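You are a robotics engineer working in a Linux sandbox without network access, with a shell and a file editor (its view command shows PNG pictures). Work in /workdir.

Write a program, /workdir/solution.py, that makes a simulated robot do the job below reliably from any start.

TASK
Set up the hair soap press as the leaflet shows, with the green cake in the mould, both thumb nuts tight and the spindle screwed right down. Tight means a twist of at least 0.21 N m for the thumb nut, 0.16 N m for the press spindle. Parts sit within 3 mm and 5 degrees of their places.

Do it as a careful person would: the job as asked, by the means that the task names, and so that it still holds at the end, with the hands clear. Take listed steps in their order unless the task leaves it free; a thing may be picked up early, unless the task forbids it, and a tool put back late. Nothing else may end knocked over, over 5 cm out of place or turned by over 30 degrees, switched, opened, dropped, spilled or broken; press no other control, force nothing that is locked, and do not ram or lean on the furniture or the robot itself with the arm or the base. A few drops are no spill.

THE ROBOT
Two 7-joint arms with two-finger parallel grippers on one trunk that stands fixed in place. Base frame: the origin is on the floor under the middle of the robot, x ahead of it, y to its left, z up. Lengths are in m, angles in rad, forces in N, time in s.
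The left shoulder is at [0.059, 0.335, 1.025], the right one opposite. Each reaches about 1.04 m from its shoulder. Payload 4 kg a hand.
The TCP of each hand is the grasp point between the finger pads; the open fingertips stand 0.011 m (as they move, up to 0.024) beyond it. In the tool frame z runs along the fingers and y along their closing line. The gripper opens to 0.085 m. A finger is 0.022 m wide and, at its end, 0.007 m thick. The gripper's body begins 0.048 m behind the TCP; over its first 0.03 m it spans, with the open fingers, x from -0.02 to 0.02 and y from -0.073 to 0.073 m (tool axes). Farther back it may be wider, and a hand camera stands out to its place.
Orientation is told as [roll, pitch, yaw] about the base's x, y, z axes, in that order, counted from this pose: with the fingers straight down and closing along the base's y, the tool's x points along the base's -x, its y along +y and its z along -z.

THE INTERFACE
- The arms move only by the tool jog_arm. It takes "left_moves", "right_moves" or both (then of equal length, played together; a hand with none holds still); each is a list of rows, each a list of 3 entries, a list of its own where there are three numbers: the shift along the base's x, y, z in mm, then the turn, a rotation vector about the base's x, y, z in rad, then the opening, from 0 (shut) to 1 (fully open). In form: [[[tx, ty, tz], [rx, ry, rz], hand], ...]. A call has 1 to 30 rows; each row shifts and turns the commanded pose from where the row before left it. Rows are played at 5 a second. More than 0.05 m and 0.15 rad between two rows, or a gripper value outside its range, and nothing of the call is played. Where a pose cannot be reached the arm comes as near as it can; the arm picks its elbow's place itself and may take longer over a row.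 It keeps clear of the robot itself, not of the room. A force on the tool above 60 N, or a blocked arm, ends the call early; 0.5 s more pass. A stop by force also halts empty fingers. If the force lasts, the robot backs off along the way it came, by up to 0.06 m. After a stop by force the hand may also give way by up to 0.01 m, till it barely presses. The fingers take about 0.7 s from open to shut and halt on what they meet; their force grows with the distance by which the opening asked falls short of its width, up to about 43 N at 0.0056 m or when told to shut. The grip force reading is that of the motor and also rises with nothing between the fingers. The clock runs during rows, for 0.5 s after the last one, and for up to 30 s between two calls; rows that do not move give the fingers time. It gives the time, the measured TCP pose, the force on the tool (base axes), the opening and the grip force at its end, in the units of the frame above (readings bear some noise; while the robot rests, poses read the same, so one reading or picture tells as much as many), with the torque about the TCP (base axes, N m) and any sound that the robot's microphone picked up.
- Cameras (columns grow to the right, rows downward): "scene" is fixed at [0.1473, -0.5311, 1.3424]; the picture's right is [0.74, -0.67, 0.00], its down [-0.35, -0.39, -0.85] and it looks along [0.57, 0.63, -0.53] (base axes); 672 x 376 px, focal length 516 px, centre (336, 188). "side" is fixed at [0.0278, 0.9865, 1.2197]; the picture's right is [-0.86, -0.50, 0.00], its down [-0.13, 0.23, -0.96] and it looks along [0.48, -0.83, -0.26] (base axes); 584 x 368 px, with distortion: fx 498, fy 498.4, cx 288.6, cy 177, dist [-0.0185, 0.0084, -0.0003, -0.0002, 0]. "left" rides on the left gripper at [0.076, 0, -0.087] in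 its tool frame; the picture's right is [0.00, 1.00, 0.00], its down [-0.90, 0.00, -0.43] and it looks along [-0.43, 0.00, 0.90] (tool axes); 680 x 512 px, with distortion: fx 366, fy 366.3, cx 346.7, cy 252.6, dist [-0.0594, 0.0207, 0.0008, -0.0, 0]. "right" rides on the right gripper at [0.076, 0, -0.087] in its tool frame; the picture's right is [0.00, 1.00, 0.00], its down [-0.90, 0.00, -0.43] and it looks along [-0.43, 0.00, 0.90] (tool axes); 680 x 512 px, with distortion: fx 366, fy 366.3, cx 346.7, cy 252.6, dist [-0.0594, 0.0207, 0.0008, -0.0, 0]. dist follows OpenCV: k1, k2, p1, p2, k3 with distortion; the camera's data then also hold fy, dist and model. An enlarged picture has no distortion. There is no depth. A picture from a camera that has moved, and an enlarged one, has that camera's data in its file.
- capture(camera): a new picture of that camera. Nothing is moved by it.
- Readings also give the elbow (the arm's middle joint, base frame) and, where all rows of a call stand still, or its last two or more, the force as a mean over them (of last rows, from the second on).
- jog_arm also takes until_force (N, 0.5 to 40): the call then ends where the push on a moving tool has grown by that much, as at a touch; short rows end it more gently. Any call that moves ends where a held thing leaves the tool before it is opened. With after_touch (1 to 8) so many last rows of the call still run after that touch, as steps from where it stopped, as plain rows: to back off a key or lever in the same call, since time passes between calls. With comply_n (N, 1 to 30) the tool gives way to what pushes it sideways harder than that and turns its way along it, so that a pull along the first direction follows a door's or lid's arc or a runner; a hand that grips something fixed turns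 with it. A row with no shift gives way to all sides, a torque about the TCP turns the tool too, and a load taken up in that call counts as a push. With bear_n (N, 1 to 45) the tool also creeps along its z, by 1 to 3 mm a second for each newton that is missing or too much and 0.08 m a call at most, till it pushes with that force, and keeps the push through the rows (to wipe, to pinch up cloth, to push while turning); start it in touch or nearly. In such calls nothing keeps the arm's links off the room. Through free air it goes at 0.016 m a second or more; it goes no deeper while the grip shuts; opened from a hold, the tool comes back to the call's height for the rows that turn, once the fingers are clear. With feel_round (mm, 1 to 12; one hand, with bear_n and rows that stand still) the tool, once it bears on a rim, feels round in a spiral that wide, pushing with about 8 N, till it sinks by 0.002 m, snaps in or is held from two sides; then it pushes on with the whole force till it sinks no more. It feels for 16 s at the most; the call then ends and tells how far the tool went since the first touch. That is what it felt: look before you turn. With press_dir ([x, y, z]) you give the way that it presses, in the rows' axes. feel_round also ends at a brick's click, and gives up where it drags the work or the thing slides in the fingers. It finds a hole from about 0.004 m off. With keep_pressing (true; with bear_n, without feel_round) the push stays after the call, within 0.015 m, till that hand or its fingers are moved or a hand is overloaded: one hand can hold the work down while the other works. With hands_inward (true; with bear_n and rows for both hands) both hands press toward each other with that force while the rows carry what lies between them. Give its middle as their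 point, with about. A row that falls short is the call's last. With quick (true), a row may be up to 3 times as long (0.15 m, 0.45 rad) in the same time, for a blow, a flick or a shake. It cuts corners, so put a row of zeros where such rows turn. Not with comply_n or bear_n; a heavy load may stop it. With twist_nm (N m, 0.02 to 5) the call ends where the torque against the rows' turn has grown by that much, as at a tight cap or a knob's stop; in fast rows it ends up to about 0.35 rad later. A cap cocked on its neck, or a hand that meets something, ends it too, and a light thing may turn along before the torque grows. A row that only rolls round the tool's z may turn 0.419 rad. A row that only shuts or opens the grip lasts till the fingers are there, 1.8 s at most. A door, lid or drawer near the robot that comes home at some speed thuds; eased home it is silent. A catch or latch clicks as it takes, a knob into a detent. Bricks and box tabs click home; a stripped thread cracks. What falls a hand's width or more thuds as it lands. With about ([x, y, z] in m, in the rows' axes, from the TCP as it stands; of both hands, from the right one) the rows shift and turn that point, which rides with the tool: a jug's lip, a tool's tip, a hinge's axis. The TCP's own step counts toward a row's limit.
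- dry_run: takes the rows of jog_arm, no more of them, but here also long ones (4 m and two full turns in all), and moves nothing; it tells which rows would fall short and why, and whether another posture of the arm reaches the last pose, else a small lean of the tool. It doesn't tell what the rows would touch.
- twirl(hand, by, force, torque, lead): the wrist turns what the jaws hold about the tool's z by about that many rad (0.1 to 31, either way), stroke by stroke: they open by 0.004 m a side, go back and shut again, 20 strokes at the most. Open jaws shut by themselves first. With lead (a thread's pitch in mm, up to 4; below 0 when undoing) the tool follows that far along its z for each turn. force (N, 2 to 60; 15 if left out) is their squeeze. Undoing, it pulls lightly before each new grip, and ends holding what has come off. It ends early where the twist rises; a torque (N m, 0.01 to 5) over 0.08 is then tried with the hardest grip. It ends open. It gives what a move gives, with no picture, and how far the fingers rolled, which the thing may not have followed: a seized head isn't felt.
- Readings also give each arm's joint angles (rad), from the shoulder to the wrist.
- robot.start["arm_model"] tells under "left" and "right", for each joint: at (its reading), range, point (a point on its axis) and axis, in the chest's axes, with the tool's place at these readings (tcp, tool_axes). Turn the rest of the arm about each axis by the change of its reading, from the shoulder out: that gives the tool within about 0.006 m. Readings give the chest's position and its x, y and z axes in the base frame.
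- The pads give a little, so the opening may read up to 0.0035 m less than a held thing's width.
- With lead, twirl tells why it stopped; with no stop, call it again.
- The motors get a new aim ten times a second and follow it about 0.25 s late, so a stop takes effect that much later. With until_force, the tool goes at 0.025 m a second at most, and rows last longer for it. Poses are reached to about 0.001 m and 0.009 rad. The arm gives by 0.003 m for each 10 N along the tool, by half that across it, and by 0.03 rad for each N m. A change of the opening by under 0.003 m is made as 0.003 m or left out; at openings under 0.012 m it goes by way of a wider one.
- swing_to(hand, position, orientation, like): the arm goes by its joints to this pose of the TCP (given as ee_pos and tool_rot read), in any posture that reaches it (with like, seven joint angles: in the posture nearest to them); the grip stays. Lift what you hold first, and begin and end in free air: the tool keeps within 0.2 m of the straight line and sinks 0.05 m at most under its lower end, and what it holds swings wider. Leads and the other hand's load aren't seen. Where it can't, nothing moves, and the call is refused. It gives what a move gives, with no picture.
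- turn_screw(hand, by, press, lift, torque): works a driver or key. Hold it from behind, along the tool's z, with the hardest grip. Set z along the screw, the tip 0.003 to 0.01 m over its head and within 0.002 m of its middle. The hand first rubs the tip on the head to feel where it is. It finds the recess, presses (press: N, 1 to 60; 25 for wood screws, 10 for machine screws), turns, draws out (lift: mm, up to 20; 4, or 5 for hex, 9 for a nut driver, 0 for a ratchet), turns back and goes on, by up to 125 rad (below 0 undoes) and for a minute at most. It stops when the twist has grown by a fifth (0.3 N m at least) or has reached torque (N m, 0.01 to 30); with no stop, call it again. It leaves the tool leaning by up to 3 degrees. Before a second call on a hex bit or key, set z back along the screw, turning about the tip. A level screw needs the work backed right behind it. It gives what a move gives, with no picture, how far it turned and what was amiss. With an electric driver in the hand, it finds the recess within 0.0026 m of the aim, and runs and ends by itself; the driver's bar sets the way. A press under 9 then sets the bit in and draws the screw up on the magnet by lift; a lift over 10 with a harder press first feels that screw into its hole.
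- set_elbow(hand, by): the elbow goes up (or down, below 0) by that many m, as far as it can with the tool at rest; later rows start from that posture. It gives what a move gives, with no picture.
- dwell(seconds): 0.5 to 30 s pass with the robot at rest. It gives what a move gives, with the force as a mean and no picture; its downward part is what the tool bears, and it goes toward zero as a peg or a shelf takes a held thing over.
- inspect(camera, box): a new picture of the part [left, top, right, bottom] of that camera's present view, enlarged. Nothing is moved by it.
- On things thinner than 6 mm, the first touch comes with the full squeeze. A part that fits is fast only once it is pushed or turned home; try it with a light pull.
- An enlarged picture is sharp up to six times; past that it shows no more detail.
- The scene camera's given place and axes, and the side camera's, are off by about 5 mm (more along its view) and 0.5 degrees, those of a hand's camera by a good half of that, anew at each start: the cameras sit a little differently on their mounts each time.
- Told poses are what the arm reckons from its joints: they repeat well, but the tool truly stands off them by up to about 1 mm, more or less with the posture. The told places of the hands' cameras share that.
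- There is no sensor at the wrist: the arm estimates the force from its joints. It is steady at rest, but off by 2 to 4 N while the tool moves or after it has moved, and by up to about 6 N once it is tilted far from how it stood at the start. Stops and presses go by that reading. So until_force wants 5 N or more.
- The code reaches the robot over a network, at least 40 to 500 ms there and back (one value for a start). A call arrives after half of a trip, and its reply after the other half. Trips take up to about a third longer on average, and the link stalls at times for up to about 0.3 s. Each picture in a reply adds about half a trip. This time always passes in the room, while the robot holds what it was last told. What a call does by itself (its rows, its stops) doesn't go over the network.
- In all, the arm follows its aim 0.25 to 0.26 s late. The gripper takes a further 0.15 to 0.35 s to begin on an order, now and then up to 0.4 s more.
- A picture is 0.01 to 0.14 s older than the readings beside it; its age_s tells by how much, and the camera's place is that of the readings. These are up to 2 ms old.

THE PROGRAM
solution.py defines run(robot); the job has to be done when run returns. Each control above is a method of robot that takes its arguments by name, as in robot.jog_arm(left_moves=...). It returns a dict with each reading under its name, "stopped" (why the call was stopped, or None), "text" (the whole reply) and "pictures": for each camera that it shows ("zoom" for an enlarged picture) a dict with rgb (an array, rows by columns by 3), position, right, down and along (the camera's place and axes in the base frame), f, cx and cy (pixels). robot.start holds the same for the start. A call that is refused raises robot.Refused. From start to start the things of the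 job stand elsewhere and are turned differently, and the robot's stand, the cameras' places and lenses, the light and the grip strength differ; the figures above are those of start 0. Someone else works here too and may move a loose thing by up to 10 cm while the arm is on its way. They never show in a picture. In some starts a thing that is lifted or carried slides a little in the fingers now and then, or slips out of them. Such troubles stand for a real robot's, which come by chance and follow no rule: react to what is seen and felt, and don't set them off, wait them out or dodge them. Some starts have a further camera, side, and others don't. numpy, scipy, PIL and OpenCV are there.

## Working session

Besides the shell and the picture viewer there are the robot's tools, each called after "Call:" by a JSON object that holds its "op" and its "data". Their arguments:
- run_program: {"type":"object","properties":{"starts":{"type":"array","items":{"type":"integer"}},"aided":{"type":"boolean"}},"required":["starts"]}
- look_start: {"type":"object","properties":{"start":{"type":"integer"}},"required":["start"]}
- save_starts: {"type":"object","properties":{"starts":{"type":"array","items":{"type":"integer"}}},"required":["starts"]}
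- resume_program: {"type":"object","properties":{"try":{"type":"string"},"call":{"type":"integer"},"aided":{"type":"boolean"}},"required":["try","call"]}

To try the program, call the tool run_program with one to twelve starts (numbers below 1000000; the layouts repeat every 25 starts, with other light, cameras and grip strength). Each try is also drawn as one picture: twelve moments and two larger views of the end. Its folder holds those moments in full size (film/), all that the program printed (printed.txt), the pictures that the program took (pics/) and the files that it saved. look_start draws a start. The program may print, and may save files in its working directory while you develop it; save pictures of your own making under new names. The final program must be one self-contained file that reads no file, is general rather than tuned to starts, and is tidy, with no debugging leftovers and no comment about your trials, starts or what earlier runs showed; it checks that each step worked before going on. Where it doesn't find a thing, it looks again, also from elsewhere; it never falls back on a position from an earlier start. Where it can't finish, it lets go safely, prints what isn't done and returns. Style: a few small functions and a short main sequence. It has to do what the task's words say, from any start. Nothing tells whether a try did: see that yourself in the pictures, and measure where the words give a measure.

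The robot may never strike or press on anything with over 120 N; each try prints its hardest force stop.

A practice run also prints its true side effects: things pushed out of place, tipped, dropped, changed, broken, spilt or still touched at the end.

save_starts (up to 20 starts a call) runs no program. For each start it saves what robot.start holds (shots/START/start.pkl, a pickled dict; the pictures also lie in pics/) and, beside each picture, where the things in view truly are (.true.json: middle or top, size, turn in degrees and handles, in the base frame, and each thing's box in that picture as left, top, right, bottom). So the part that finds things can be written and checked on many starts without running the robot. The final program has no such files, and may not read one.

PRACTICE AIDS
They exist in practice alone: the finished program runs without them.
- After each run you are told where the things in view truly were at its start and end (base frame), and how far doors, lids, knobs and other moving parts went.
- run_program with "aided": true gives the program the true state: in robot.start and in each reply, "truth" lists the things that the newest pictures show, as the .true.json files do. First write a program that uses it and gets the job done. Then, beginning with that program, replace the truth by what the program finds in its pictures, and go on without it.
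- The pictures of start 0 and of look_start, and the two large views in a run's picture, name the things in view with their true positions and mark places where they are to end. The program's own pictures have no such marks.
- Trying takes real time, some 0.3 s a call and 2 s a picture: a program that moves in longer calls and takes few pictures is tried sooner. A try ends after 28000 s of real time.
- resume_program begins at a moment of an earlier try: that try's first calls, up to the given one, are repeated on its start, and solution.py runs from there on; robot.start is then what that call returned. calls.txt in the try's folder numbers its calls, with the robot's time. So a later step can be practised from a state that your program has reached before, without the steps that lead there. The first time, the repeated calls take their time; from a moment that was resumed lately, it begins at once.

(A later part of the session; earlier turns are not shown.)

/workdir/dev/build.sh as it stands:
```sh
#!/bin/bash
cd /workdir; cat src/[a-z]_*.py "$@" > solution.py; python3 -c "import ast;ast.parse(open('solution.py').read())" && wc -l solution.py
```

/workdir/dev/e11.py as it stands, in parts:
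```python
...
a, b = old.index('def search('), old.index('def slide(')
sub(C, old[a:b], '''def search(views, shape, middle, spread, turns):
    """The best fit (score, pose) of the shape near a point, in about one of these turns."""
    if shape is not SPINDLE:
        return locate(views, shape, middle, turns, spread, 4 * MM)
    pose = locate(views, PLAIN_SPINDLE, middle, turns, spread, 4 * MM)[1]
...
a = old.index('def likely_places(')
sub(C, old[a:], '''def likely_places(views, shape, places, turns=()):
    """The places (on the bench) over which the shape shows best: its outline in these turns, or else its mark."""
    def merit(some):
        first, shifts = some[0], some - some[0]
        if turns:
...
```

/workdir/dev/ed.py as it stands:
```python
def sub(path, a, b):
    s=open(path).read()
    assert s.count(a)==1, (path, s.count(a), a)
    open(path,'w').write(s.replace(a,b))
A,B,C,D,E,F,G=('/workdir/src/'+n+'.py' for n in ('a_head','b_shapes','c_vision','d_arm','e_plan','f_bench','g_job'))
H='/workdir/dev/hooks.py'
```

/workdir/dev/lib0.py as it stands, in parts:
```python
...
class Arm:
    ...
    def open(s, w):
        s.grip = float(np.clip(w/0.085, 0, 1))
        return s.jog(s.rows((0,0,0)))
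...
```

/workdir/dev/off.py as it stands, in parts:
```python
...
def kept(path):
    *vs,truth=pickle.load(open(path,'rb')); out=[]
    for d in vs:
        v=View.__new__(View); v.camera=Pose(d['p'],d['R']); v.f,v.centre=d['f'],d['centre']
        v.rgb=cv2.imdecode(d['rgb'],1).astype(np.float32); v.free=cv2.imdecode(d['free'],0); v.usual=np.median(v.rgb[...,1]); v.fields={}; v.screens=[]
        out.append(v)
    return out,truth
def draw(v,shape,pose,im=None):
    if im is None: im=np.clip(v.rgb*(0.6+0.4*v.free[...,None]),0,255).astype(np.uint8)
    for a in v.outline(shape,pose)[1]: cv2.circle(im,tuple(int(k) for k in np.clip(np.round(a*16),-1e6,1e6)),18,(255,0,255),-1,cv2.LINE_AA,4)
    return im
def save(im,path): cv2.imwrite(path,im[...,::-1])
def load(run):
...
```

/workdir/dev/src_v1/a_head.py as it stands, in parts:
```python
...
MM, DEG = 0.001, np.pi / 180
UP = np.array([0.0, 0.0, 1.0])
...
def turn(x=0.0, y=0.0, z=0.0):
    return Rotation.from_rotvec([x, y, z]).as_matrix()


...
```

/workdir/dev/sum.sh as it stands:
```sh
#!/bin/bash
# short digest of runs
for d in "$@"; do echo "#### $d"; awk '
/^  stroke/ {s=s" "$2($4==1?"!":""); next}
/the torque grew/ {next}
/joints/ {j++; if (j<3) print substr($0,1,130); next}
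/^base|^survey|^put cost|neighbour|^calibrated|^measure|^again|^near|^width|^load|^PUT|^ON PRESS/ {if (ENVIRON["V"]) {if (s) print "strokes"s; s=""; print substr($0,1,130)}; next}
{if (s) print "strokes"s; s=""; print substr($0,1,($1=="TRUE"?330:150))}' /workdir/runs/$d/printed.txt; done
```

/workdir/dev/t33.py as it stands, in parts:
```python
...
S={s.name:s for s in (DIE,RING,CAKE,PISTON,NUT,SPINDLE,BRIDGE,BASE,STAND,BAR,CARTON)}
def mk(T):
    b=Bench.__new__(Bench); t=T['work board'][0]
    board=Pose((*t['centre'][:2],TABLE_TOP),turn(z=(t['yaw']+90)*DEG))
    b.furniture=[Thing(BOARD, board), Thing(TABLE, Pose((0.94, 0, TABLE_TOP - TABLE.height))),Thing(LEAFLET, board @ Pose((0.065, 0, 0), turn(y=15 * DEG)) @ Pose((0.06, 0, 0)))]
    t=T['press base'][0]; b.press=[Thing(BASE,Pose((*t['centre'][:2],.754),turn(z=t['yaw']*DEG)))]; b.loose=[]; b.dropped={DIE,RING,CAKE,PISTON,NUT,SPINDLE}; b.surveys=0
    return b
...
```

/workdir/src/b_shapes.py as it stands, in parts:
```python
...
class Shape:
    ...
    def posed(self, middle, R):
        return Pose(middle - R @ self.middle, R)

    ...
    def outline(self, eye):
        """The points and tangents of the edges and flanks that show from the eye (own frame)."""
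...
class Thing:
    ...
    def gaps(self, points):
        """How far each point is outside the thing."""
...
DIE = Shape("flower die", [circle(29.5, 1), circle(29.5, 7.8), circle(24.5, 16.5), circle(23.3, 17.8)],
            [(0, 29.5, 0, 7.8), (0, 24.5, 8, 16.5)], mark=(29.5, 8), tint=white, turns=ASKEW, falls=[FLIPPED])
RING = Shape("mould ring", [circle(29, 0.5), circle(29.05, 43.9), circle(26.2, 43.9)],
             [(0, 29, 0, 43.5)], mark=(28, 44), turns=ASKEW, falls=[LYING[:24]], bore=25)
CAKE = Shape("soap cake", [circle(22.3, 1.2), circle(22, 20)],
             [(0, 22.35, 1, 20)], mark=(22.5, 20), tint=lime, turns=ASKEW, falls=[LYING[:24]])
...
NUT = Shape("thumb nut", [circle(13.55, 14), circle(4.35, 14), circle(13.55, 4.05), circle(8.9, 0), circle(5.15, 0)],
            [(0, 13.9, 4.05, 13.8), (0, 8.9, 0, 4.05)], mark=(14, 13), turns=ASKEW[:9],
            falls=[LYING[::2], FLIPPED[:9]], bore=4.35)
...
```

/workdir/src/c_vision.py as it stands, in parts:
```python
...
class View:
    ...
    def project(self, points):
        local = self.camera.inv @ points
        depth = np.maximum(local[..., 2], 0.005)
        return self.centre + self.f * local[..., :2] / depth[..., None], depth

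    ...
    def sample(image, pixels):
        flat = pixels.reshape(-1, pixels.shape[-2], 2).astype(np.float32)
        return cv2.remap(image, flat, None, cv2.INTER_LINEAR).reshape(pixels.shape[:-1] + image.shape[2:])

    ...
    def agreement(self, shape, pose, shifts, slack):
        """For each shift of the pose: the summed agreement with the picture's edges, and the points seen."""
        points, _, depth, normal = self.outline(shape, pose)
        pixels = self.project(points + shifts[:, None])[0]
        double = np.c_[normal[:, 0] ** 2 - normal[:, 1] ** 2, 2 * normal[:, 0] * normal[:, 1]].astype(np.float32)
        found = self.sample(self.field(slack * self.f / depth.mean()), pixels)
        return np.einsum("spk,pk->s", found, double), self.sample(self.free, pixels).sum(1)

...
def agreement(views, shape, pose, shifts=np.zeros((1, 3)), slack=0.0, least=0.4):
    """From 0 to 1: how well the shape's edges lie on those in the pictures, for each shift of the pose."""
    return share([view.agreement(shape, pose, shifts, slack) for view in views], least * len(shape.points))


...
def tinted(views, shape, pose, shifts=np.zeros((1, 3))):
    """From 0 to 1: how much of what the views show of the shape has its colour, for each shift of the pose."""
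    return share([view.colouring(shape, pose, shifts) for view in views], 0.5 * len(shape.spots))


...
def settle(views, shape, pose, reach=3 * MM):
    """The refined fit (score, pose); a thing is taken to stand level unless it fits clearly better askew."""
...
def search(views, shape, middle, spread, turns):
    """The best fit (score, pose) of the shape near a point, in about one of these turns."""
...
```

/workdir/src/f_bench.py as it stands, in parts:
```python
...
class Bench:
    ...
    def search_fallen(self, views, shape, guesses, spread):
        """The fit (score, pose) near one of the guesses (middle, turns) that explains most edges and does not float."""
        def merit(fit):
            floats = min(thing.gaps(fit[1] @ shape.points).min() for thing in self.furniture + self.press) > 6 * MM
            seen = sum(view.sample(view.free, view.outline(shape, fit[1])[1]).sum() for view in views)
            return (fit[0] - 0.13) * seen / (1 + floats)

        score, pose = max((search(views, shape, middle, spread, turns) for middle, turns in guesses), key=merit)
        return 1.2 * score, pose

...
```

Call:
{"op": "resume_program", "data": {"try": "041_start9", "call": 228, "aided": true}}

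```text
start 9: the program ran to its end; ended at 1943 s after 511 calls; force stops 0; side effects: none; picture: runs/042_start9/film.png
truly, at the start (base frame, m): press base middle [0.73, 0.088, 0.808], turned -87.0 degrees; flower die middle [0.61, 0.181, 0.763], turned 171.0 degrees; mould ring middle [0.581, 0.282, 0.773], turned 60.0 degrees; soap cake middle [0.687, 0.284, 0.761], turned 141.0 degrees; press piston middle [0.769, 0.287, 0.766], turned -26.0 degrees; press bridge middle [0.593, 0.019, 0.761], turned -90.0 degrees; thumb nut middle [0.655, -0.104, 0.761], turned 116.0 degrees; thumb nut middle [0.592, -0.136, 0.761], turned 101.0 degrees; press spindle middle [0.812, -0.199, 0.775], turned 53.0 degrees; shampoo bar middle [0.638, -0.29, 0.755], turned -94.0 degrees
truly, at the end (base frame, m): press base middle [0.73, 0.088, 0.808], turned -87.0 degrees; flower die middle [0.729, 0.087, 0.772], turned 60.0 degrees; mould ring middle [0.729, 0.086, 0.793], turned 28.0 degrees; soap cake middle [0.729, 0.088, 0.792], turned -75.0 degrees; press piston middle [0.73, 0.086, 0.819], turned -3.0 degrees; press bridge middle [0.731, 0.087, 0.846], turned -87.0 degrees; thumb nut middle [0.726, 0.158, 0.867], turned 139.0 degrees; thumb nut middle [0.733, 0.018, 0.867], turned 76.0 degrees; press spindle middle [0.812, -0.199, 0.775], turned 53.0 degrees; green mailer left front ear middle [0.571, -0.48, 0.746], turned to -0.0 degrees (shut 90.0, open 0.0); green mailer front wall middle [0.57, -0.6, 0.746], turned to 0.0 degrees (shut 90.0, open 0.0); green mailer left outer wall middle [0.658, -0.47, 0.746], turned to -0.0 degrees (shut 90.0, open 0.0); green mailer left wall top middle [0.658, -0.435, 0.746], turned to 0.0 degrees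 (shut 90.0, open 0.0); green mailer left inner wall middle [0.658, -0.401, 0.746], turned to 0.0 degrees (shut 90.0, open 0.0); green mailer middle [0.658, -0.6, 0.746], turned -90.0 degrees; green mailer left back ear middle [0.745, -0.48, 0.746], turned to 0.0 degrees (shut 90.0, open 0.0)
truly, parts that move: green mailer left inner wall turns from 90 (shut) to 0 (open) degrees: 0 at the start, 0 to 0 on the way, 0 at the end; green mailer left front ear turns from 90 (shut) to 0 (open) degrees: -0 at the start, -0 to -0 on the way, -0 at the end; green mailer left wall top turns from 90 (shut) to 0 (open) degrees: 0 at the start, 0 to 0 on the way, 0 at the end; green mailer left outer wall turns from 90 (shut) to 0 (open) degrees: -0 at the start, -0 to -0 on the way, -0 at the end; green mailer front wall turns from 90 (shut) to 0 (open) degrees: 0 at the start, 0 to 0 on the way, 0 at the end; green mailer right front ear turns from 90 (shut) to 0 (open) degrees: -0 at the start, -0 to -0 on the way, -0 at the end; green mailer left back ear turns from 90 (shut) to 0 (open) degrees: 0 at the start, 0 to 0 on the way, 0 at the end
-45.96 -38.57 -39.36] [0.57 0.23 0.75]
base press base 0.52 [730  86 808] tilt 0.0 err [-0.2 -2.1 -0.1] tilt 0 rel [-0.7 -0.3 -1. ] yaw -0.03
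   [452 joints left] [ 0.13  1.17 -0.1   0.41  0.    2.05 -0.18] elbow [0.444, 0.2871, 1.1911]
again 1.00 thumb nut 0.47 [572 230 768] tilt 89.5 err [ 1.  -0.6  0.4] tilt 90 rel [0.  0.6 1.1] yaw -0.01
width 0.0275 tool error [ 0.8   0.73 -0.16] grip 37.1
DOWN True [-0.43 -0.36  3.39] [ 0.   0.3 -1.9]
base press base 0.51 [730  86 808] tilt 0.0 err [-0.4 -1.9  0.3] tilt 0 rel [0.2 0.2 0.4] yaw 0.01
ON PRESS thumb nut 0.19 [732  18 857] tilt 0.0 err [   6.3 -139.8  -10.2] tilt 0 rel [-67.9   0.9  95.3] yaw 0.01
Trouble: the thumb nut is not on the press.
survey press base 0.26 [729  87 809] tilt 0.0 err [-0.7 -1.1  0.6] tilt 0
survey parts stand 0.84 [ 738 -160  767] tilt 0.0 err [ 0.2 -0.3  0.9] tilt 0
survey press spindle 0.26 [ 811 -199  777] tilt 88.3 err [-1.4  0.   1.6] tilt 90
survey shampoo bar 0.78 [ 639 -290  755] tilt 0.0 err [ 0.9  0.2 -0.2] tilt 0
survey hair oil carton 0.76 [ 757 -284  758] tilt 0.0 err [-0.7  0.7  1.5] tilt 0
survey thumb nut 0.79 [571 229 765] tilt 180.0 err [ 0.3 -0.6  3.7] tilt 0
measure thumb nut 0.91 [571 229 761] tilt 0.0 err [ 0.4 -0.9  0.3] tilt 0
plan thumb nut cost 0.48 left grip 2 lean 24 tilt 0 -> 0 [ -4.32 -23.61   1.31] [-10.89 -21.39  -1.75] [0.73 0.02 0.86]
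base press base 0.46 [729  86 808] tilt 0.0 err [-0.6 -1.9 -0.2] tilt 0 rel [-0.8 -0.1 -0.8] yaw -0.16
again 1.00 thumb nut 0.89 [571 229 761] tilt 0.0 err [ 0.3 -1.1  0.3] tilt 0 rel [ 0.2 -0.1 -0. ] yaw -0.00
width 0.0275 tool error [ 0.55  0.14 -0.01] grip 37.1
put cost 0.00 [-10.94 -21.36  -1.85]
load load 0.68 shift [-0.37 -0.03  0.66] tilt [ 0.19 -0.06  0.09] width 0.0275  TRUE [ 0.18 -0.88 -0.2 ] tilt 0 vs 0.2
near press base 0.89 [729  87 808] tilt 0.0 err [-0.5 -1.4 -0.2] tilt 0 rel [ 0.5 -0.1  0. ] yaw 0.03
put cost 0.00 [-11.11 -21.35  -1.74]
PUT False [ 0.07 -0.1  -0.18] [ 1.4 -0.5 -1.9]
base press base 0.46 [729  86 809] tilt 0.0 err [-0.5 -1.9  0.7] tilt 0 rel [-0.5  0.   0.9] yaw 0.20
ON PRESS thumb nut 0.77 [733  17 867] tilt 0.0 err [ 0.2 -1.3  0.2] tilt 0 rel [-69.6   0.1 105.4] yaw 0.29
=== checkpoint 8 calls 511 time 1942.6 real 1044 cpu 526
TRUE {'base': [[0.0, 0.0, 0.0, 0]], 'die': [[-1.0, -1.0, -36.0, 0]], 'ring': [[-1.0, -2.0, -15.0, 0]], 'cake': [[-1.0, 0.0, -16.0, 180]], 'piston': [[0.0, -2.0, 11.0, 0]], 'bridge': [[1.0, -1.0, 38.0, 0]], 'nut': [[-4.0, 70.0, 59.0, 0], [3.0, -70.0, 59.0, 0]]}
```

```bash
cd /workdir; dev/sum.sh 042_start9; grep "^measure" runs/042_start9/printed.txt
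```

```text
#### 042_start9
time 569.2 041_start9/state1s1
=== checkpoint 1 calls 12 time 587.3 real 41 cpu 34
plan flower die cost 3.72 right grip 6 lean 132 tilt 180 -> 55 [  47.58    6.31 -122.55] [-10.25 -76.86 -46.09] [0.56 0.19 0.78]
plan flower die cost 0.77 right grip 3 lean 36 tilt 27 -> 0 [ 31.42 -52.24   2.83] [  1.87 -35.95 -29.42] [0.73 0.09 0.76]
   [29 joints right] [ 1.25  0.81  0.62  1.96  0.03 -0.54 -0.3 ] elbow [0.1641, -0.04, 1.3119]
   [30 joints right] [ 1.22  1.03  0.57  1.94 -0.06 -0.72 -0.32] elbow [0.1922, 0.008, 1.2381]
Trouble: the fingers did not close on the flower die.
Trouble: the flower die is not on the press.
plan flower die cost 3.74 right grip 6 lean 132 tilt 180 -> 55 [  47.74    4.99 -124.17] [-10.25 -76.86 -46.09] [0.56 0.19 0.78]
plan flower die cost 0.98 right grip 4 lean 48 tilt 20 -> 0 [ 19.76 -51.45   3.43] [ 10.89 -46.75 -19.33] [0.73 0.09 0.76]
Trouble: the fingers did not close on the flower die.
Trouble: the flower die is not on the press.
plan flower die cost 3.76 right grip 6 lean 132 tilt 180 -> 55 [-12.7  -46.29 125.39] [-10.25 -76.86 -46.09] [0.56 0.19 0.78]
plan flower die cost 1.38 right grip 3 lean 36 tilt 27 -> 0 [ 30.56 -53.41   3.64] [  1.86 -35.95 -29.42] [0.73 0.09 0.76]
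Trouble: the fingers did not close on the flower die.
Trouble: the flower die is not on the press.
plan flower die cost 3.83 right grip 6 lean 132 tilt 180 -> 55 [-14.55 -45.74 123.06] [-10.25 -76.86 -46.09] [0.56 0.19 0.78]
plan flower die cost 3.76 right grip 6 lean 132 tilt 180 -> 55 [-13.05 -46.19 124.88] [-10.25 -76.86 -46.09] [0.56 0.19 0.78]
DOWN False [-0.81  0.29  1.22] [ 1.  -1.8  3.8]
Trouble: the flower die is not on the press.
plan flower die cost 0.26 left grip 1 lean 12 tilt 0 -> 0 [ -2.87 -11.65   2.45] [ -7.23  -9.57 -16.69] [0.73 0.09 0.76]
=== checkpoint 2 calls 216 time 1176.8 real 476 cpu 256
plan mould ring cost 0.26 left grip 1 lean 12 tilt 0 -> 0 [  0.95 -11.96   4.87] [ -7.22  -9.59 -16.63] [0.73 0.09 0.77]
=== checkpoint 3 calls 238 time 1222.1 real 501 cpu 261
plan soap cake cost 0.24 left grip 1 lean 12 tilt 0 -> 0 [-8.07 -8.88  3.19] [ -3.53 -11.47   3.27] [0.73 0.09 0.81]
plan soap cake cost 0.24 left grip 1 lean 12 tilt 0 -> 0 [-8.23 -8.74  2.34] [ -3.53 -11.47   3.27] [0.73 0.09 0.81]
=== checkpoint 4 calls 270 time 1297.9 real 547 cpu 278
plan press piston cost 3.98 right grip 16 lean 120 tilt 180 -> 30 [ 38.86 -45.71  -3.28] [  0.   -90.   131.15] [0.56 0.23 0.77]
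plan press piston cost 3.98 right grip 16 lean 120 tilt 180 -> 30 [ 44.95 -39.74   4.92] [  0.   -90.   131.15] [0.56 0.23 0.77]
DOWN False [ 0.34  0.15 -1.15] [ 2.  -1.8  0.4]
Trouble: the press piston is not on the press.
plan press piston cost 0.24 left grip 1 lean 12 tilt 0 -> 0 [ -3.16 -11.58  -3.42] [ -3.54 -11.47   3.29] [0.73 0.08 0.8 ]
=== checkpoint 5 calls 345 time 1502.2 real 699 cpu 361
TRUE {'base': [[0.0, 0.0, 0.0, 0]], 'die': [[-1.0, -1.0, -36.0, 0]], 'ring': [[-1.0, -2.0, -15.0, 0]], 'cake': [[-1.0, 0.0, -16.0, 180]], 'piston': [[0.0, -2.0, 11.0, 0]]}
plan press bridge cost 0.99 left grip 2 lean 24 tilt 0 -> 0 [-24.     0.   -59.72] [-23.97  -1.23 -67.08] [0.73 0.09 0.84]
=== checkpoint 6 calls 367 time 1546.2 real 722 cpu 365
plan thumb nut cost 0.39 left grip 1 lean 12 tilt 0 -> 0 [-7.   -9.75  0.62] [ -3.52 -11.47  -2.1 ] [0.73 0.16 0.86]
plan thumb nut cost 0.39 left grip 1 lean 12 tilt 0 -> 0 [-7.53 -9.35 -2.4 ] [ -3.52 -11.47  -2.1 ] [0.73 0.16 0.86]
=== checkpoint 7 calls 397 time 1616.0 real 764 cpu 382
plan thumb nut cost 3.32 left grip 8 lean 120 tilt 180 -> 90 [  20.88  -56.25 -117.5 ] [  0.   -30.    11.96] [0.56 0.23 0.77]
plan thumb nut cost 3.42 left grip 8 lean 120 tilt 180 -> 90 [  14.3   -58.27 -123.98] [  0.   -30.    11.96] [0.56 0.23 0.77]
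DOWN True [-1.05  0.35  1.81] [-1.9 -0.7 -0.6]
Trouble: the thumb nut is not on the press.
plan thumb nut cost 1.77 left grip 7 lean 60 tilt 90 -> 0 [ 0.04 29.52 11.07] [-45.96 -38.57 -39.36] [0.57 0.23 0.75]
DOWN True [-0.43 -0.36  3.39] [ 0.   0.3 -1.9]
Trouble: the thumb nut is not on the press.
plan thumb nut cost 0.48 left grip 2 lean 24 tilt 0 -> 0 [ -4.32 -23.61   1.31] [-10.89 -21.39  -1.75] [0.73 0.02 0.86]
=== checkpoint 8 calls 511 time 1942.6 real 1044 cpu 526
TRUE {'base': [[0.0, 0.0, 0.0, 0]], 'die': [[-1.0, -1.0, -36.0, 0]], 'ring': [[-1.0, -2.0, -15.0, 0]], 'cake': [[-1.0, 0.0, -16.0, 180]], 'piston': [[0.0, -2.0, 11.0, 0]], 'bridge': [[1.0, -1.0, 38.0, 0]], 'nut': [[-4.0, 70.0, 59.0, 0], [3.0, -70.0, 59.0, 0]]}
measure flower die 1.02 [620 143 763] tilt 180.0 err [-0.3 -0.8  0.3] tilt 180
measure flower die 0.51 [617 144 779] tilt 26.7 err [-3.4 -0.3 16.3] tilt 180
measure flower die 1.04 [619 143 763] tilt 180.0 err [-0.5 -0.7  0.3] tilt 180
measure flower die 0.51 [618 147 776] tilt 19.9 err [-2.2  2.7 12.7] tilt 180
measure flower die 0.95 [633 126 763] tilt 180.0 err [-0.5 -1.7  0.1] tilt 180
measure flower die 0.52 [630 127 780] tilt 27.3 err [-4.  -1.1 16.8] tilt 180
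measure flower die 1.04 [633 126 763] tilt 180.0 err [-0.5 -1.6  0.4] tilt 180
measure flower die 1.05 [634 128 763] tilt 180.0 err [-0.1 -0.1  0.2] tilt 180
measure flower die 0.80 [552 191 763] tilt 0.0 err [-0.1 -1.2  0.5] tilt 0
measure mould ring 0.93 [560 332 767] tilt 0.0 err [ 0.2 -1.6  0.3] tilt 0
measure soap cake 0.92 [ 574 -189  765] tilt 0.0 err [ 0.1  0.7 -0.1] tilt 180
measure soap cake 0.94 [ 573 -191  766] tilt 0.0 err [-1.4 -0.6  1.3] tilt 180
measure press piston 0.80 [653 229 771] tilt 180.0 err [ 0.1 -0.7  1. ] tilt 180
measure press piston 0.69 [653 231 771] tilt 180.0 err [0.3 0.9 1. ] tilt 180
measure press piston 0.72 [561 229 769] tilt 0.0 err [-0.5 -0.8 -1. ] tilt 0
measure press bridge 0.91 [593  18 761] tilt 0.0 err [-0.5 -0.8 -0.4] tilt 0
measure thumb nut 1.00 [ 656 -104  761] tilt 0.0 err [ 0.5 -0.1  0.3] tilt 0
measure thumb nut 1.00 [ 654 -105  762] tilt 0.0 err [-0.7 -1.5  0.8] tilt 0
measure thumb nut 0.85 [ 595 -134  761] tilt 180.0 err [0.6 1.  0.2] tilt 180
measure thumb nut 0.85 [ 594 -136  761] tilt 180.0 err [-0.5 -0.8  0.2] tilt 180
measure thumb nut 0.68 [571 230 768] tilt 89.5 err [-0.1 -1.   0.4] tilt 90
measure thumb nut 0.91 [571 229 761] tilt 0.0 err [ 0.4 -0.9  0.3] tilt 0
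```

```bash
cd /workdir/dev; ls ../runs/042_start9/k*measure* | head -8; cat > t37.py <<'EOF'
from t33 import *
f=sorted(glob.glob('/workdir/runs/042_start9/k*measure*'))[1]
vs,T=kept(f); b=mk(T); t=T['flower die'][0]; print(t)
ims=[]
for turns in (DIE.turns,*DIE.falls):
    s,p=search(vs,DIE,np.array([.620,.143,.763]),(.02,.02,.012),turns)
    print(s,p@DIE.middle*1000,p.tilt/DEG,[v.sample(v.free,v.outline(DIE,p)[1]).sum() for v in vs], agreement(vs,DIE,p), tinted(vs,DIE,p))
    ims.append(np.hstack([draw(v,DIE,p) for v in vs]))
p=DIE.posed(np.array(t['centre']),turn(x=np.pi)); s,p=settle(vs,DIE,p); print(s, agreement(vs,DIE,p), tinted(vs,DIE,p), [v.usual for v in vs])
save(np.vstack(ims),'/tmp/a.png')
EOF
python3 t37.py
```

```text
../runs/042_start9/k001_measure.pkl
../runs/042_start9/k002_measure.pkl
../runs/042_start9/k009_measure.pkl
../runs/042_start9/k010_measure.pkl
../runs/042_start9/k017_measure.pkl
../runs/042_start9/k018_measure.pkl
../runs/042_start9/k025_measure.pkl
../runs/042_start9/k026_measure.pkl
{'name': 'flower die', 'centre': [0.62, 0.144, 0.763], 'size': [0.059, 0.059, 0.018], 'yaw': -107.0, 'tilt': 180, 'foot_top_z': [0.754, 0.772]}
0.42020234614135465 [616.55 143.83 779.65] 26.6972981431938 [np.uint64(219), np.uint64(220)] [0.46] [1.]
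0.8531868127517369 [619.88 145.18 763.28] 179.99999852122068 [np.uint64(94), np.uint64(60)] [0.85] [1.]
0.8421749476513831 [0.84] [1.] [np.float32(137.0), np.float32(136.0)]
```

View /tmp/a.png

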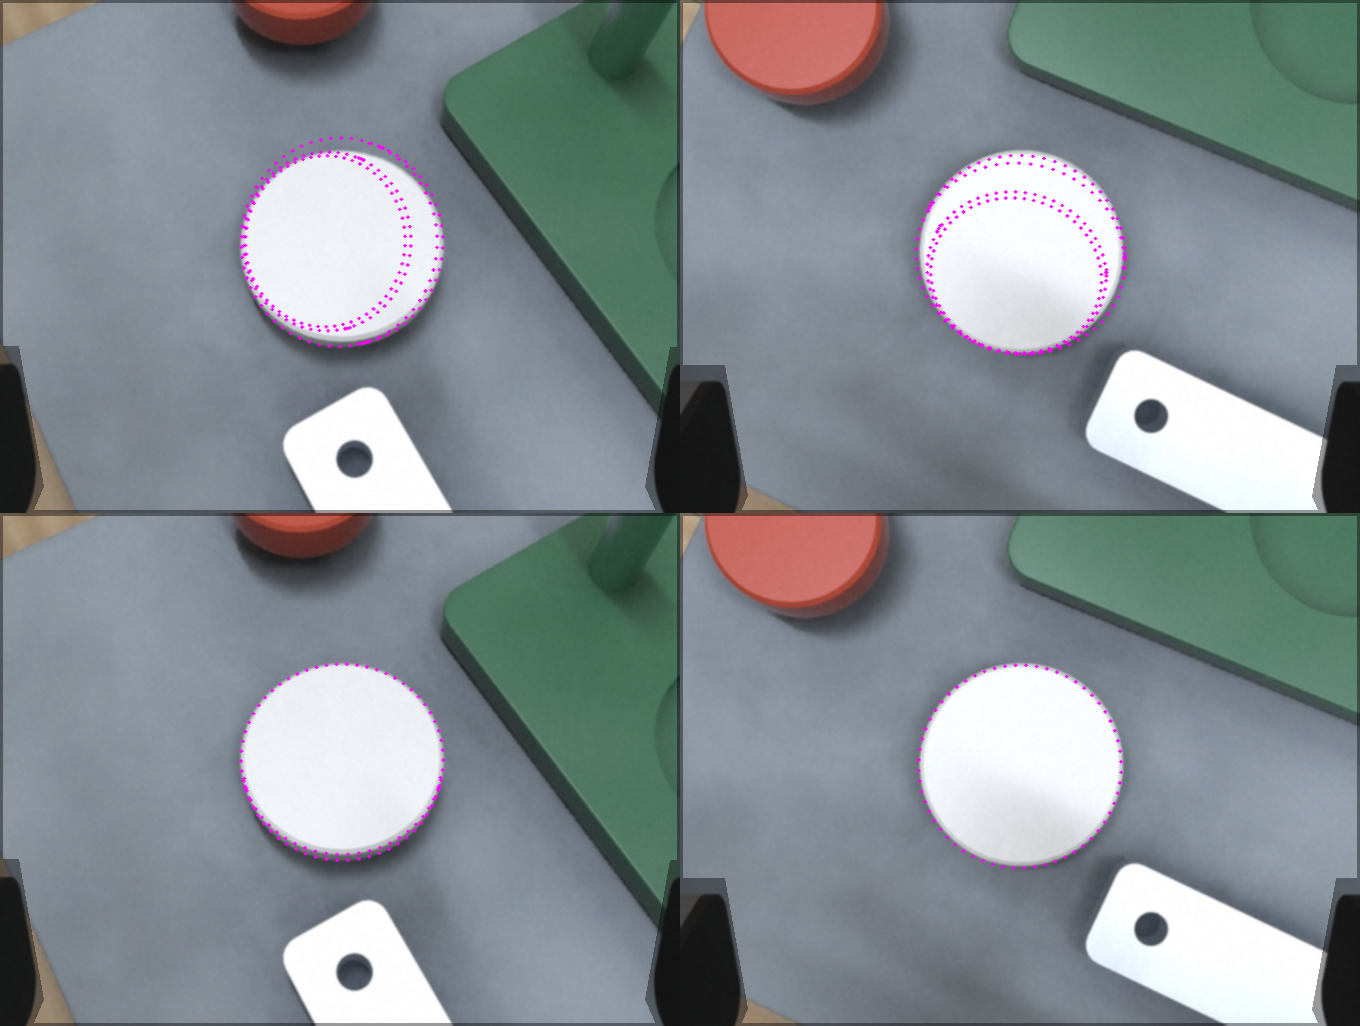

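```bash
cd /workdir/dev; cat > t38.py <<'EOF'
from t33 import *
out=[]
def cands(f,shape=None):
    vs,T=kept(f); v=vs[0]
    near=lambda t:norm(v.project(np.array(t['centre']))[0]-(340,256))
    shape=shape or min([s for s in S.values() if s.name in T],key=lambda s:min(map(near,T[s.name])))
    if not shape.falls: return
    t=min(T[shape.name],key=near); b=mk(T); row=[]
    for turns in (shape.turns,*shape.falls):
        s,p=search(vs,shape,np.array(t['centre'])+(.004,-.003,.003),(.02,.02,.012),turns)
        e=norm(p@(UP*shape.height/2)-t['centre'])/MM; tl=p.tilt/DEG
        ok=(abs(tl-t['tilt'])<8 or (shape in (RING,CAKE) and abs(180-tl-t['tilt'])<8)) and e<3.5
        gap=min(th.gaps(p@shape.points).min() for th in b.furniture+b.press)
        row.append((s,float(sum(v.sample(v.free,v.outline(shape,p)[1]).sum() for v in vs)),gap/MM,tl,ok))
    out.append((f[14:],shape.name,t['tilt'],row))
L=[(f,None) for f in sorted(glob.glob('/workdir/runs/041_start*/k*fallen_*')) if 'k007_fallen_die' not in f]
L+=[('/workdir/runs/040_start4/k%s_measure.pkl'%k,NUT) for k in ('079','083','087','088')]
L+=[(f,None) for f in sorted(glob.glob('/workdir/runs/0[34][09]_start*/k*measure*'))+sorted(glob.glob('/workdir/runs/042_start*/k*measure*'))]
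k=int(sys.argv[1])
for f,s in L[k::2]: cands(f,s)
pickle.dump(out,open('/tmp/c%d.pkl'%k,'wb'))
EOF
(OMP_NUM_THREADS=1 timeout 570 python3 t38.py 0 &  OMP_NUM_THREADS=1 timeout 570 python3 t38.py 1; wait)
cat > t39.py <<'EOF'
import pickle,numpy as np
D=pickle.load(open('/tmp/c0.pkl','rb'))+pickle.load(open('/tmp/c1.pkl','rb'))
print(len(D),'without right candidate',[(d[0],d[1],d[2]) for d in D if not any(c[4] for c in d[3])])
D=[d for d in D if any(c[4] for c in d[3])]
def ev(m,show=0):
    r=[]
    for d in D:
        g=max(m(c) for c in d[3] if c[4]); b=max([m(c) for c in d[3] if not c[4]]+[1e-3]); r.append((g/max(b,1e-3),d))
    r.sort(key=lambda x:x[0])
    for q,d in r[:show]: print('   %.2f'%q,d[0],d[1],d[2],[tuple(np.round(c,2).tolist()) for c in d[3]])
    return np.round([q for q,_ in r[:7]],2)
for a in (0.13,0.2,0.25,.3):
  for b in (1,.8,.6,.4):
    print(a,b,ev(lambda c:(c[0]-a)*c[1]**b/(1+(c[2]>6))))
ev(lambda c:(c[0]-.13)*c[1]**.8/(1+(c[2]>6)),12)
EOF
python3 t39.py
```

```text
165 without right candidate [('041_start5/k011_fallen_nut.pkl', 'thumb nut', 90), ('030_start1/k060_measure.pkl', 'thumb nut', 0)]
0.13 1 [1.11 1.14 1.15 1.16 1.17 1.17 1.18]
0.13 0.8 [1.1  1.1  1.11 1.12 1.13 1.14 1.15]
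0.13 0.6 [1.02 1.02 1.04 1.04 1.05 1.06 1.07]
0.13 0.4 [0.92 0.95 0.95 0.96 0.97 0.98 0.99]
0.2 1 [1.15 1.15 1.17 1.18 1.19 1.2  1.21]
0.2 0.8 [1.07 1.07 1.09 1.09 1.1  1.12 1.13]
0.2 0.6 [0.99 0.99 1.01 1.02 1.03 1.03 1.04]
0.2 0.4 [0.86 0.92 0.92 0.94 0.94 0.95 0.96]
0.25 1 [1.12 1.12 1.15 1.15 1.16 1.18 1.19]
0.25 0.8 [1.04 1.04 1.06 1.07 1.08 1.1  1.11]
0.25 0.6 [0.97 0.97 0.98 0.99 0.99 1.01 1.02]
0.25 0.4 [0.81 0.9  0.9  0.91 0.92 0.92 0.94]
0.3 1 [1.08 1.08 1.12 1.12 1.13 1.16 1.17]
0.3 0.8 [1.01 1.01 1.04 1.04 1.05 1.08 1.08]
0.3 0.6 [0.91 0.94 0.94 0.96 0.97 0.98 1.  ]
0.3 0.4 [0.75 0.85 0.87 0.87 0.9  0.9  0.91]
   1.10 040_start4/k088_measure.pkl thumb nut 180 [(0.75, 196.0, -2.61, 0.0, 0.0), (0.22, 284.0, -4.2, 88.98, 0.0), (0.64, 283.0, 1.97, 180.0, 1.0)]
   1.10 040_start4/k088_measure.pkl thumb nut 180 [(0.75, 196.0, -2.61, 0.0, 0.0), (0.22, 284.0, -4.2, 88.98, 0.0), (0.64, 283.0, 1.97, 180.0, 1.0)]
   1.11 041_start9/k024_fallen_nut.pkl thumb nut 180 [(0.79, 198.0, -4.13, 0.0, 0.0), (0.24, 266.0, -4.04, 89.54, 0.0), (0.68, 285.0, -0.07, 180.0, 1.0)]
   1.12 041_start5/k017_fallen_nut.pkl thumb nut 180 [(0.8, 194.0, -3.47, 0.0, 0.0), (0.25, 266.0, -4.39, 90.67, 0.0), (0.68, 281.0, 0.63, 180.0, 1.0)]
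   1.13 041_start0/k019_fallen_nut.pkl thumb nut 180 [(0.76, 203.0, -3.71, 0.0, 0.0), (0.19, 267.0, -4.42, 87.98, 0.0), (0.66, 290.0, 0.45, 180.0, 1.0)]
   1.14 042_start9/k102_measure.pkl thumb nut 180 [(0.81, 201.0, -3.95, 0.0, 0.0), (0.23, 268.0, -4.48, 88.35, 0.0), (0.71, 288.0, 0.18, 180.0, 1.0)]
   1.15 042_start9/k101_measure.pkl thumb nut 180 [(0.8, 199.0, -3.92, 0.0, 0.0), (0.24, 268.0, -4.19, 89.2, 0.0), (0.7, 285.0, 0.2, 180.0, 1.0)]
   1.18 040_start4/k079_measure.pkl thumb nut 180 [(0.78, 202.0, -3.68, 0.0, 0.0), (0.25, 277.0, -4.13, 86.06, 0.0), (0.71, 290.0, 0.43, 180.0, 1.0)]
   1.18 040_start4/k079_measure.pkl thumb nut 180 [(0.78, 202.0, -3.68, 0.0, 0.0), (0.25, 277.0, -4.13, 86.06, 0.0), (0.71, 290.0, 0.43, 180.0, 1.0)]
   1.19 040_start4/k087_measure.pkl thumb nut 180 [(0.78, 202.0, -3.87, 0.0, 0.0), (0.26, 282.0, -6.06, 86.02, 0.0), (0.71, 292.0, 0.25, 180.0, 1.0)]
   1.19 040_start4/k087_measure.pkl thumb nut 180 [(0.78, 202.0, -3.87, 0.0, 0.0), (0.26, 282.0, -6.06, 86.02, 0.0), (0.71, 292.0, 0.25, 180.0, 1.0)]
   1.20 040_start4/k060_measure.pkl thumb nut 0 [(0.8, 192.0, 0.32, 0.0, 1.0), (0.2, 269.0, -4.21, 88.27, 0.0), (0.53, 287.0, 4.75, 180.0, 0.0)]
```

```bash
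cd /workdir/dev; cat >> t39.py <<'EOF'
D.append(('die','die',180,[(0.42,439,3.6,26.7,False),(0.853,154,0,180,True)]))
print()
for a in (0.13,0.2,0.25,.3):
  for g in (5,7,10): print(a,g,ev(lambda c:(c[0]-a)*c[1]/(1+min((c[2]/g)**2,1))))
ev(lambda c:(c[0]-.22)*c[1]/(1+min((c[2]/7)**2,1)),8)
EOF
python3 t39.py | tail -21
```

```text
0.13 5 [1.23 1.26 1.3  1.3  1.31 1.33 1.38]
0.13 7 [1.11 1.25 1.25 1.27 1.31 1.36 1.39]
0.13 10 [0.99 1.21 1.22 1.22 1.24 1.26 1.27]
0.2 5 [1.26 1.26 1.33 1.38 1.47 1.52 1.58]
0.2 7 [1.21 1.21 1.32 1.37 1.44 1.46 1.51]
0.2 10 [1.18 1.18 1.18 1.31 1.35 1.37 1.39]
0.25 5 [1.23 1.23 1.43 1.46 1.52 1.64 1.68]
0.25 7 [1.18 1.18 1.42 1.42 1.48 1.5  1.54]
0.25 10 [1.15 1.15 1.29 1.32 1.34 1.37 1.37]
0.3 5 [1.19 1.19 1.33 1.54 1.64 1.68 1.74]
0.3 7 [1.14 1.14 1.32 1.39 1.45 1.5  1.53]
0.3 10 [1.11 1.11 1.25 1.29 1.31 1.32 1.34]
   1.20 040_start4/k088_measure.pkl thumb nut 180 [(0.75, 196.0, -2.61, 0.0, 0.0), (0.22, 284.0, -4.2, 88.98, 0.0), (0.64, 283.0, 1.97, 180.0, 1.0)]
   1.20 040_start4/k088_measure.pkl thumb nut 180 [(0.75, 196.0, -2.61, 0.0, 0.0), (0.22, 284.0, -4.2, 88.98, 0.0), (0.64, 283.0, 1.97, 180.0, 1.0)]
   1.40 die die 180 [(0.42, 439.0, 3.6, 26.7, 0.0), (0.85, 154.0, 0.0, 180.0, 1.0)]
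   1.42 041_start12/k019_fallen_piston.pkl press piston 180 [(0.39, 308.0, 16.6, 0.0, 0.0), (0.17, 261.0, -3.23, 94.57, 0.0), (0.43, 207.0, 0.27, 133.3, 0.0), (0.54, 196.0, 1.28, 180.0, 1.0)]
   1.44 041_start5/k017_fallen_nut.pkl thumb nut 180 [(0.8, 194.0, -3.47, 0.0, 0.0), (0.25, 266.0, -4.39, 90.67, 0.0), (0.68, 281.0, 0.63, 180.0, 1.0)]
   1.48 040_start6/k002_measure.pkl flower die 0 [(0.59, 413.0, 0.45, 0.0, 1.0), (0.86, 163.0, -0.72, 180.0, 0.0)]
   1.49 042_start9/k064_measure.pkl press piston 180 [(0.47, 247.0, 17.03, 0.0, 0.0), (0.18, 263.0, 0.76, 92.06, 0.0), (0.47, 207.0, 0.5, 134.78, 0.0), (0.67, 177.0, 1.54, 180.0, 1.0)]
   1.50 041_start0/k019_fallen_nut.pkl thumb nut 180 [(0.76, 203.0, -3.71, 0.0, 0.0), (0.19, 267.0, -4.42, 87.98, 0.0), (0.66, 290.0, 0.45, 180.0, 1.0)]
```

```bash
cd /workdir/dev; cat > /tmp/e5.py <<'EOF'
from ed import *
sub(F, '''            floats = min(thing.gaps(fit[1] @ shape.points).min() for thing in self.furniture + self.press) > 6 * MM
''', '''            gap = min(thing.gaps(fit[1] @ shape.points).min() for thing in self.furniture + self.press)
''')
sub(F, "(fit[0] - 0.13) * seen / (1 + floats)", "(fit[0] - 0.2) * seen / (1 + min((gap / 0.006) ** 2, 1))")
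sub(F, '"""The fit (score, pose) near one of the guesses (middle, turns) that explains most edges and does not float."""', '"""The fit (score, pose) near one of the guesses (middle, turns) that explains most edges and has a footing."""')
EOF
PYTHONPATH=. python3 /tmp/e5.py; cd ..; dev/build.sh dev/hooks.py dev/r5.py; grep -n "^14[01] \|^13[6-9] " runs/041_start12/calls.txt
```

```text
1354 solution.py
136:136 385.5 s jog_arm
137:137 389.0 s swing_to
138:138 389.4 s inspect
139:139 390.8 s jog_arm
140:140 394.3 s swing_to
141:141 394.7 s inspect
```

Call:
{"op": "resume_program", "data": {"try": "041_start12", "call": 140, "aided": true}}

```text
start 12: the program ran to its end; ended at 1209 s after 297 calls; force stops 0; side effects: none; picture: runs/043_start12/film.png
truly, at the start (base frame, m): press base middle [0.735, -0.097, 0.808], turned -14.0 degrees; flower die middle [0.566, 0.174, 0.763], turned -117.0 degrees; mould ring middle [0.797, 0.166, 0.776], turned -9.0 degrees; soap cake middle [0.701, 0.194, 0.761], turned 86.0 degrees; press piston middle [0.632, 0.065, 0.77], turned -103.0 degrees; press bridge middle [0.595, -0.074, 0.761], turned -88.0 degrees; thumb nut middle [0.616, -0.223, 0.761], turned -136.0 degrees; thumb nut middle [0.562, -0.241, 0.761], turned 138.0 degrees; press spindle middle [0.746, -0.249, 0.788], turned -88.0 degrees; shampoo bar middle [0.638, -0.39, 0.755], turned -94.0 degrees; parts stand middle [0.746, -0.249, 0.766], turned -88.0 degrees; hair oil carton middle [0.758, -0.385, 0.756], turned -94.0 degrees; green mailer left inner wall middle [0.658, -0.501, 0.746], turned to 0.0 degrees (shut 90.0, open 0.0)
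truly, at the end (base frame, m): press base middle [0.735, -0.096, 0.808], turned -14.0 degrees; flower die middle [0.735, -0.097, 0.772], turned -141.0 degrees; mould ring middle [0.735, -0.097, 0.793], turned 42.0 degrees; soap cake middle [0.734, -0.095, 0.792], turned 67.0 degrees; press piston middle [0.735, -0.097, 0.819], turned -110.0 degrees; press bridge middle [0.734, -0.097, 0.846], turned -13.0 degrees; thumb nut middle [0.803, -0.113, 0.867], turned -131.0 degrees; thumb nut middle [0.667, -0.08, 0.867], turned 156.0 degrees; press spindle middle [0.746, -0.249, 0.788], turned -88.0 degrees; green mailer left front ear middle [0.572, -0.58, 0.746], turned to -0.0 degrees (shut 90.0, open 0.0); green mailer left inner wall middle [0.658, -0.501, 0.746], turned to 0.0 degrees (shut 90.0, open 0.0); green mailer left wall top middle [0.658, -0.535, 0.746], turned to 0.0 degrees (shut 90.0, open 0.0); shampoo bar middle [0.638, -0.39, 0.755], turned -94.0 degrees; green mailer left outer wall middle [0.658, -0.57, 0.746], turned to -0.0 degrees (shut 90.0, open 0.0); green mailer front wall middle [0.571, -0.7, 0.746], turned to 0.0 degrees (shut 90.0, open 0.0); green mailer left back ear middle [0.745, -0.58, 0.746], turned to 0.0 degrees (shut 90.0, open 0.0)
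truly, parts that move: green mailer left inner wall turns from 90 (shut) to 0 (open) degrees: 0 at the start, 0 to 0 on the way, 0 at the end; green mailer left front ear turns from 90 (shut) to 0 (open) degrees: -0 at the start, -0 to -0 on the way, -0 at the end; green mailer left wall top turns from 90 (shut) to 0 (open) degrees: 0 at the start, 0 to 0 on the way, 0 at the end; green mailer left outer wall turns from 90 (shut) to 0 (open) degrees: -0 at the start, -0 to -0 on the way, -0 at the end; green mailer front wall turns from 90 (shut) to 0 (open) degrees: 0 at the start, 0 to 0 on the way, 0 at the end; green mailer left back ear turns from 90 (shut) to 0 (open) degrees: 0 at the start, 0 to 0 on the way, 0 at the end
sure thumb nut 0.88 [ 562 -240  761] tilt 0.0 err [-0.1  1.2  0.4] tilt 0
plan thumb nut cost 0.00 right grip 0 lean 0 tilt 0 -> 0 [-0.   -0.   -2.01] [ 0.   -0.    3.61] [ 0.67 -0.08  0.86]
base press base 0.46 [736 -95 808] tilt 0.0 err [0.8 1.6 0.3] tilt 0 rel [0.3 0.9 1.1] yaw -0.04
again 1.00 thumb nut 0.58 [ 562 -240  761] tilt 0.0 err [0.1 1.  0.4] tilt 0 rel [ 0.2 -0.2 -0. ] yaw -0.02
width 0.0275 tool error [0.63 0.3  0.5 ] grip 36.2
put cost 0.00 [ 0.   -0.    3.61]
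load load 0.65 shift [0.02 0.06 0.15] tilt [ 0.06 -0.11  0.  ] width 0.0275  TRUE [-1.01  1.29 -0.26] tilt 0 vs 0.1
near press base 0.69 [736 -94 808] tilt 0.0 err [0.7 3.2 0.3] tilt 0 rel [ 0.4 -1.5 -0. ] yaw 0.91
put cost 0.00 [ 0.   -0.13  4.45]
PUT False [-0.13 -0.52 -0.5 ] [-0.4 -0.3 -1.2]
base press base 0.44 [736 -95 808] tilt 0.0 err [ 0.5  1.8 -0. ] tilt 0 rel [-0.1  1.4 -0.3] yaw -0.96
ON PRESS thumb nut 0.73 [667 -79 867] tilt 0.0 err [0.2 0.9 0.3] tilt 0 rel [ 70.2   0.5 106.1] yaw -0.11
=== checkpoint 7 calls 265 time 1125.1 real 576 cpu 226
measure thumb nut 0.90 [569 138 761] tilt 0.0 err [-0.4  0.3 -0.4] tilt 0
plan thumb nut cost 0.48 right grip 2 lean 24 tilt 0 -> 0 [ 17.75 -16.16   4.92] [  6.75 -23.03  -0.32] [ 0.8  -0.11  0.86]
measure thumb nut 1.01 [568 139 761] tilt 0.0 err [-0.7  1.  -0.1] tilt 0
plan thumb nut cost 0.48 right grip 2 lean 24 tilt 0 -> 0 [ 17.02 -16.92   2.34] [  6.75 -23.03  -0.32] [ 0.8  -0.11  0.86]
again 1.00 thumb nut 0.89 [568 139 761] tilt 0.0 err [-0.8  0.7 -0.1] tilt 0 rel [-0.2  0.3 -0. ] yaw 0.00
width 0.0275 tool error [ 0.13 -0.24  0.6 ] grip 35.6
put cost 0.00 [  6.75 -23.03  -0.32]
load load 0.74 shift [ 0.17 -0.04  0.13] tilt [0.05 0.11 0.02] width 0.0275  TRUE [-0.67  0.28 -0.17] tilt 0 vs 0.1
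near press base 0.87 [736 -96 808] tilt 0.0 err [ 0.6  1.  -0. ] tilt 0 rel [-0.3  0.8 -0. ] yaw -0.06
put cost 0.00 [  6.55 -22.98  -0.55]
PUT False [ 0.17  0.45 -0.4 ] [ 1.4 -0.7 -0.4]
base press base 0.45 [736 -95 808] tilt 0.0 err [0.9 1.1 0.4] tilt 0 rel [ 0.  -1.1  0.4] yaw -0.00
ON PRESS thumb nut 0.72 [ 803 -112  868] tilt 0.0 err [0.2 1.1 1. ] tilt 0 rel [-69.5   0.5 106.4] yaw 0.87
=== checkpoint 8 calls 297 time 1208.5 real 622 cpu 239
TRUE {'base': [[0.0, 0.0, 0.0, 0]], 'die': [[0.0, -1.0, -36.0, 0]], 'ring': [[0.0, -1.0, -15.0, 180]], 'cake': [[-1.0, 1.0, -16.0, 0]], 'piston': [[0.0, -1.0, 11.0, 0]], 'bridge': [[-1.0, -1.0, 38.0, 0]], 'nut': [[68.0, -17.0, 59.0, 0], [-68.0, 16.0, 59.0, 0]], 'board': [[50.0, 28.0, -59.0, 0]]}
```

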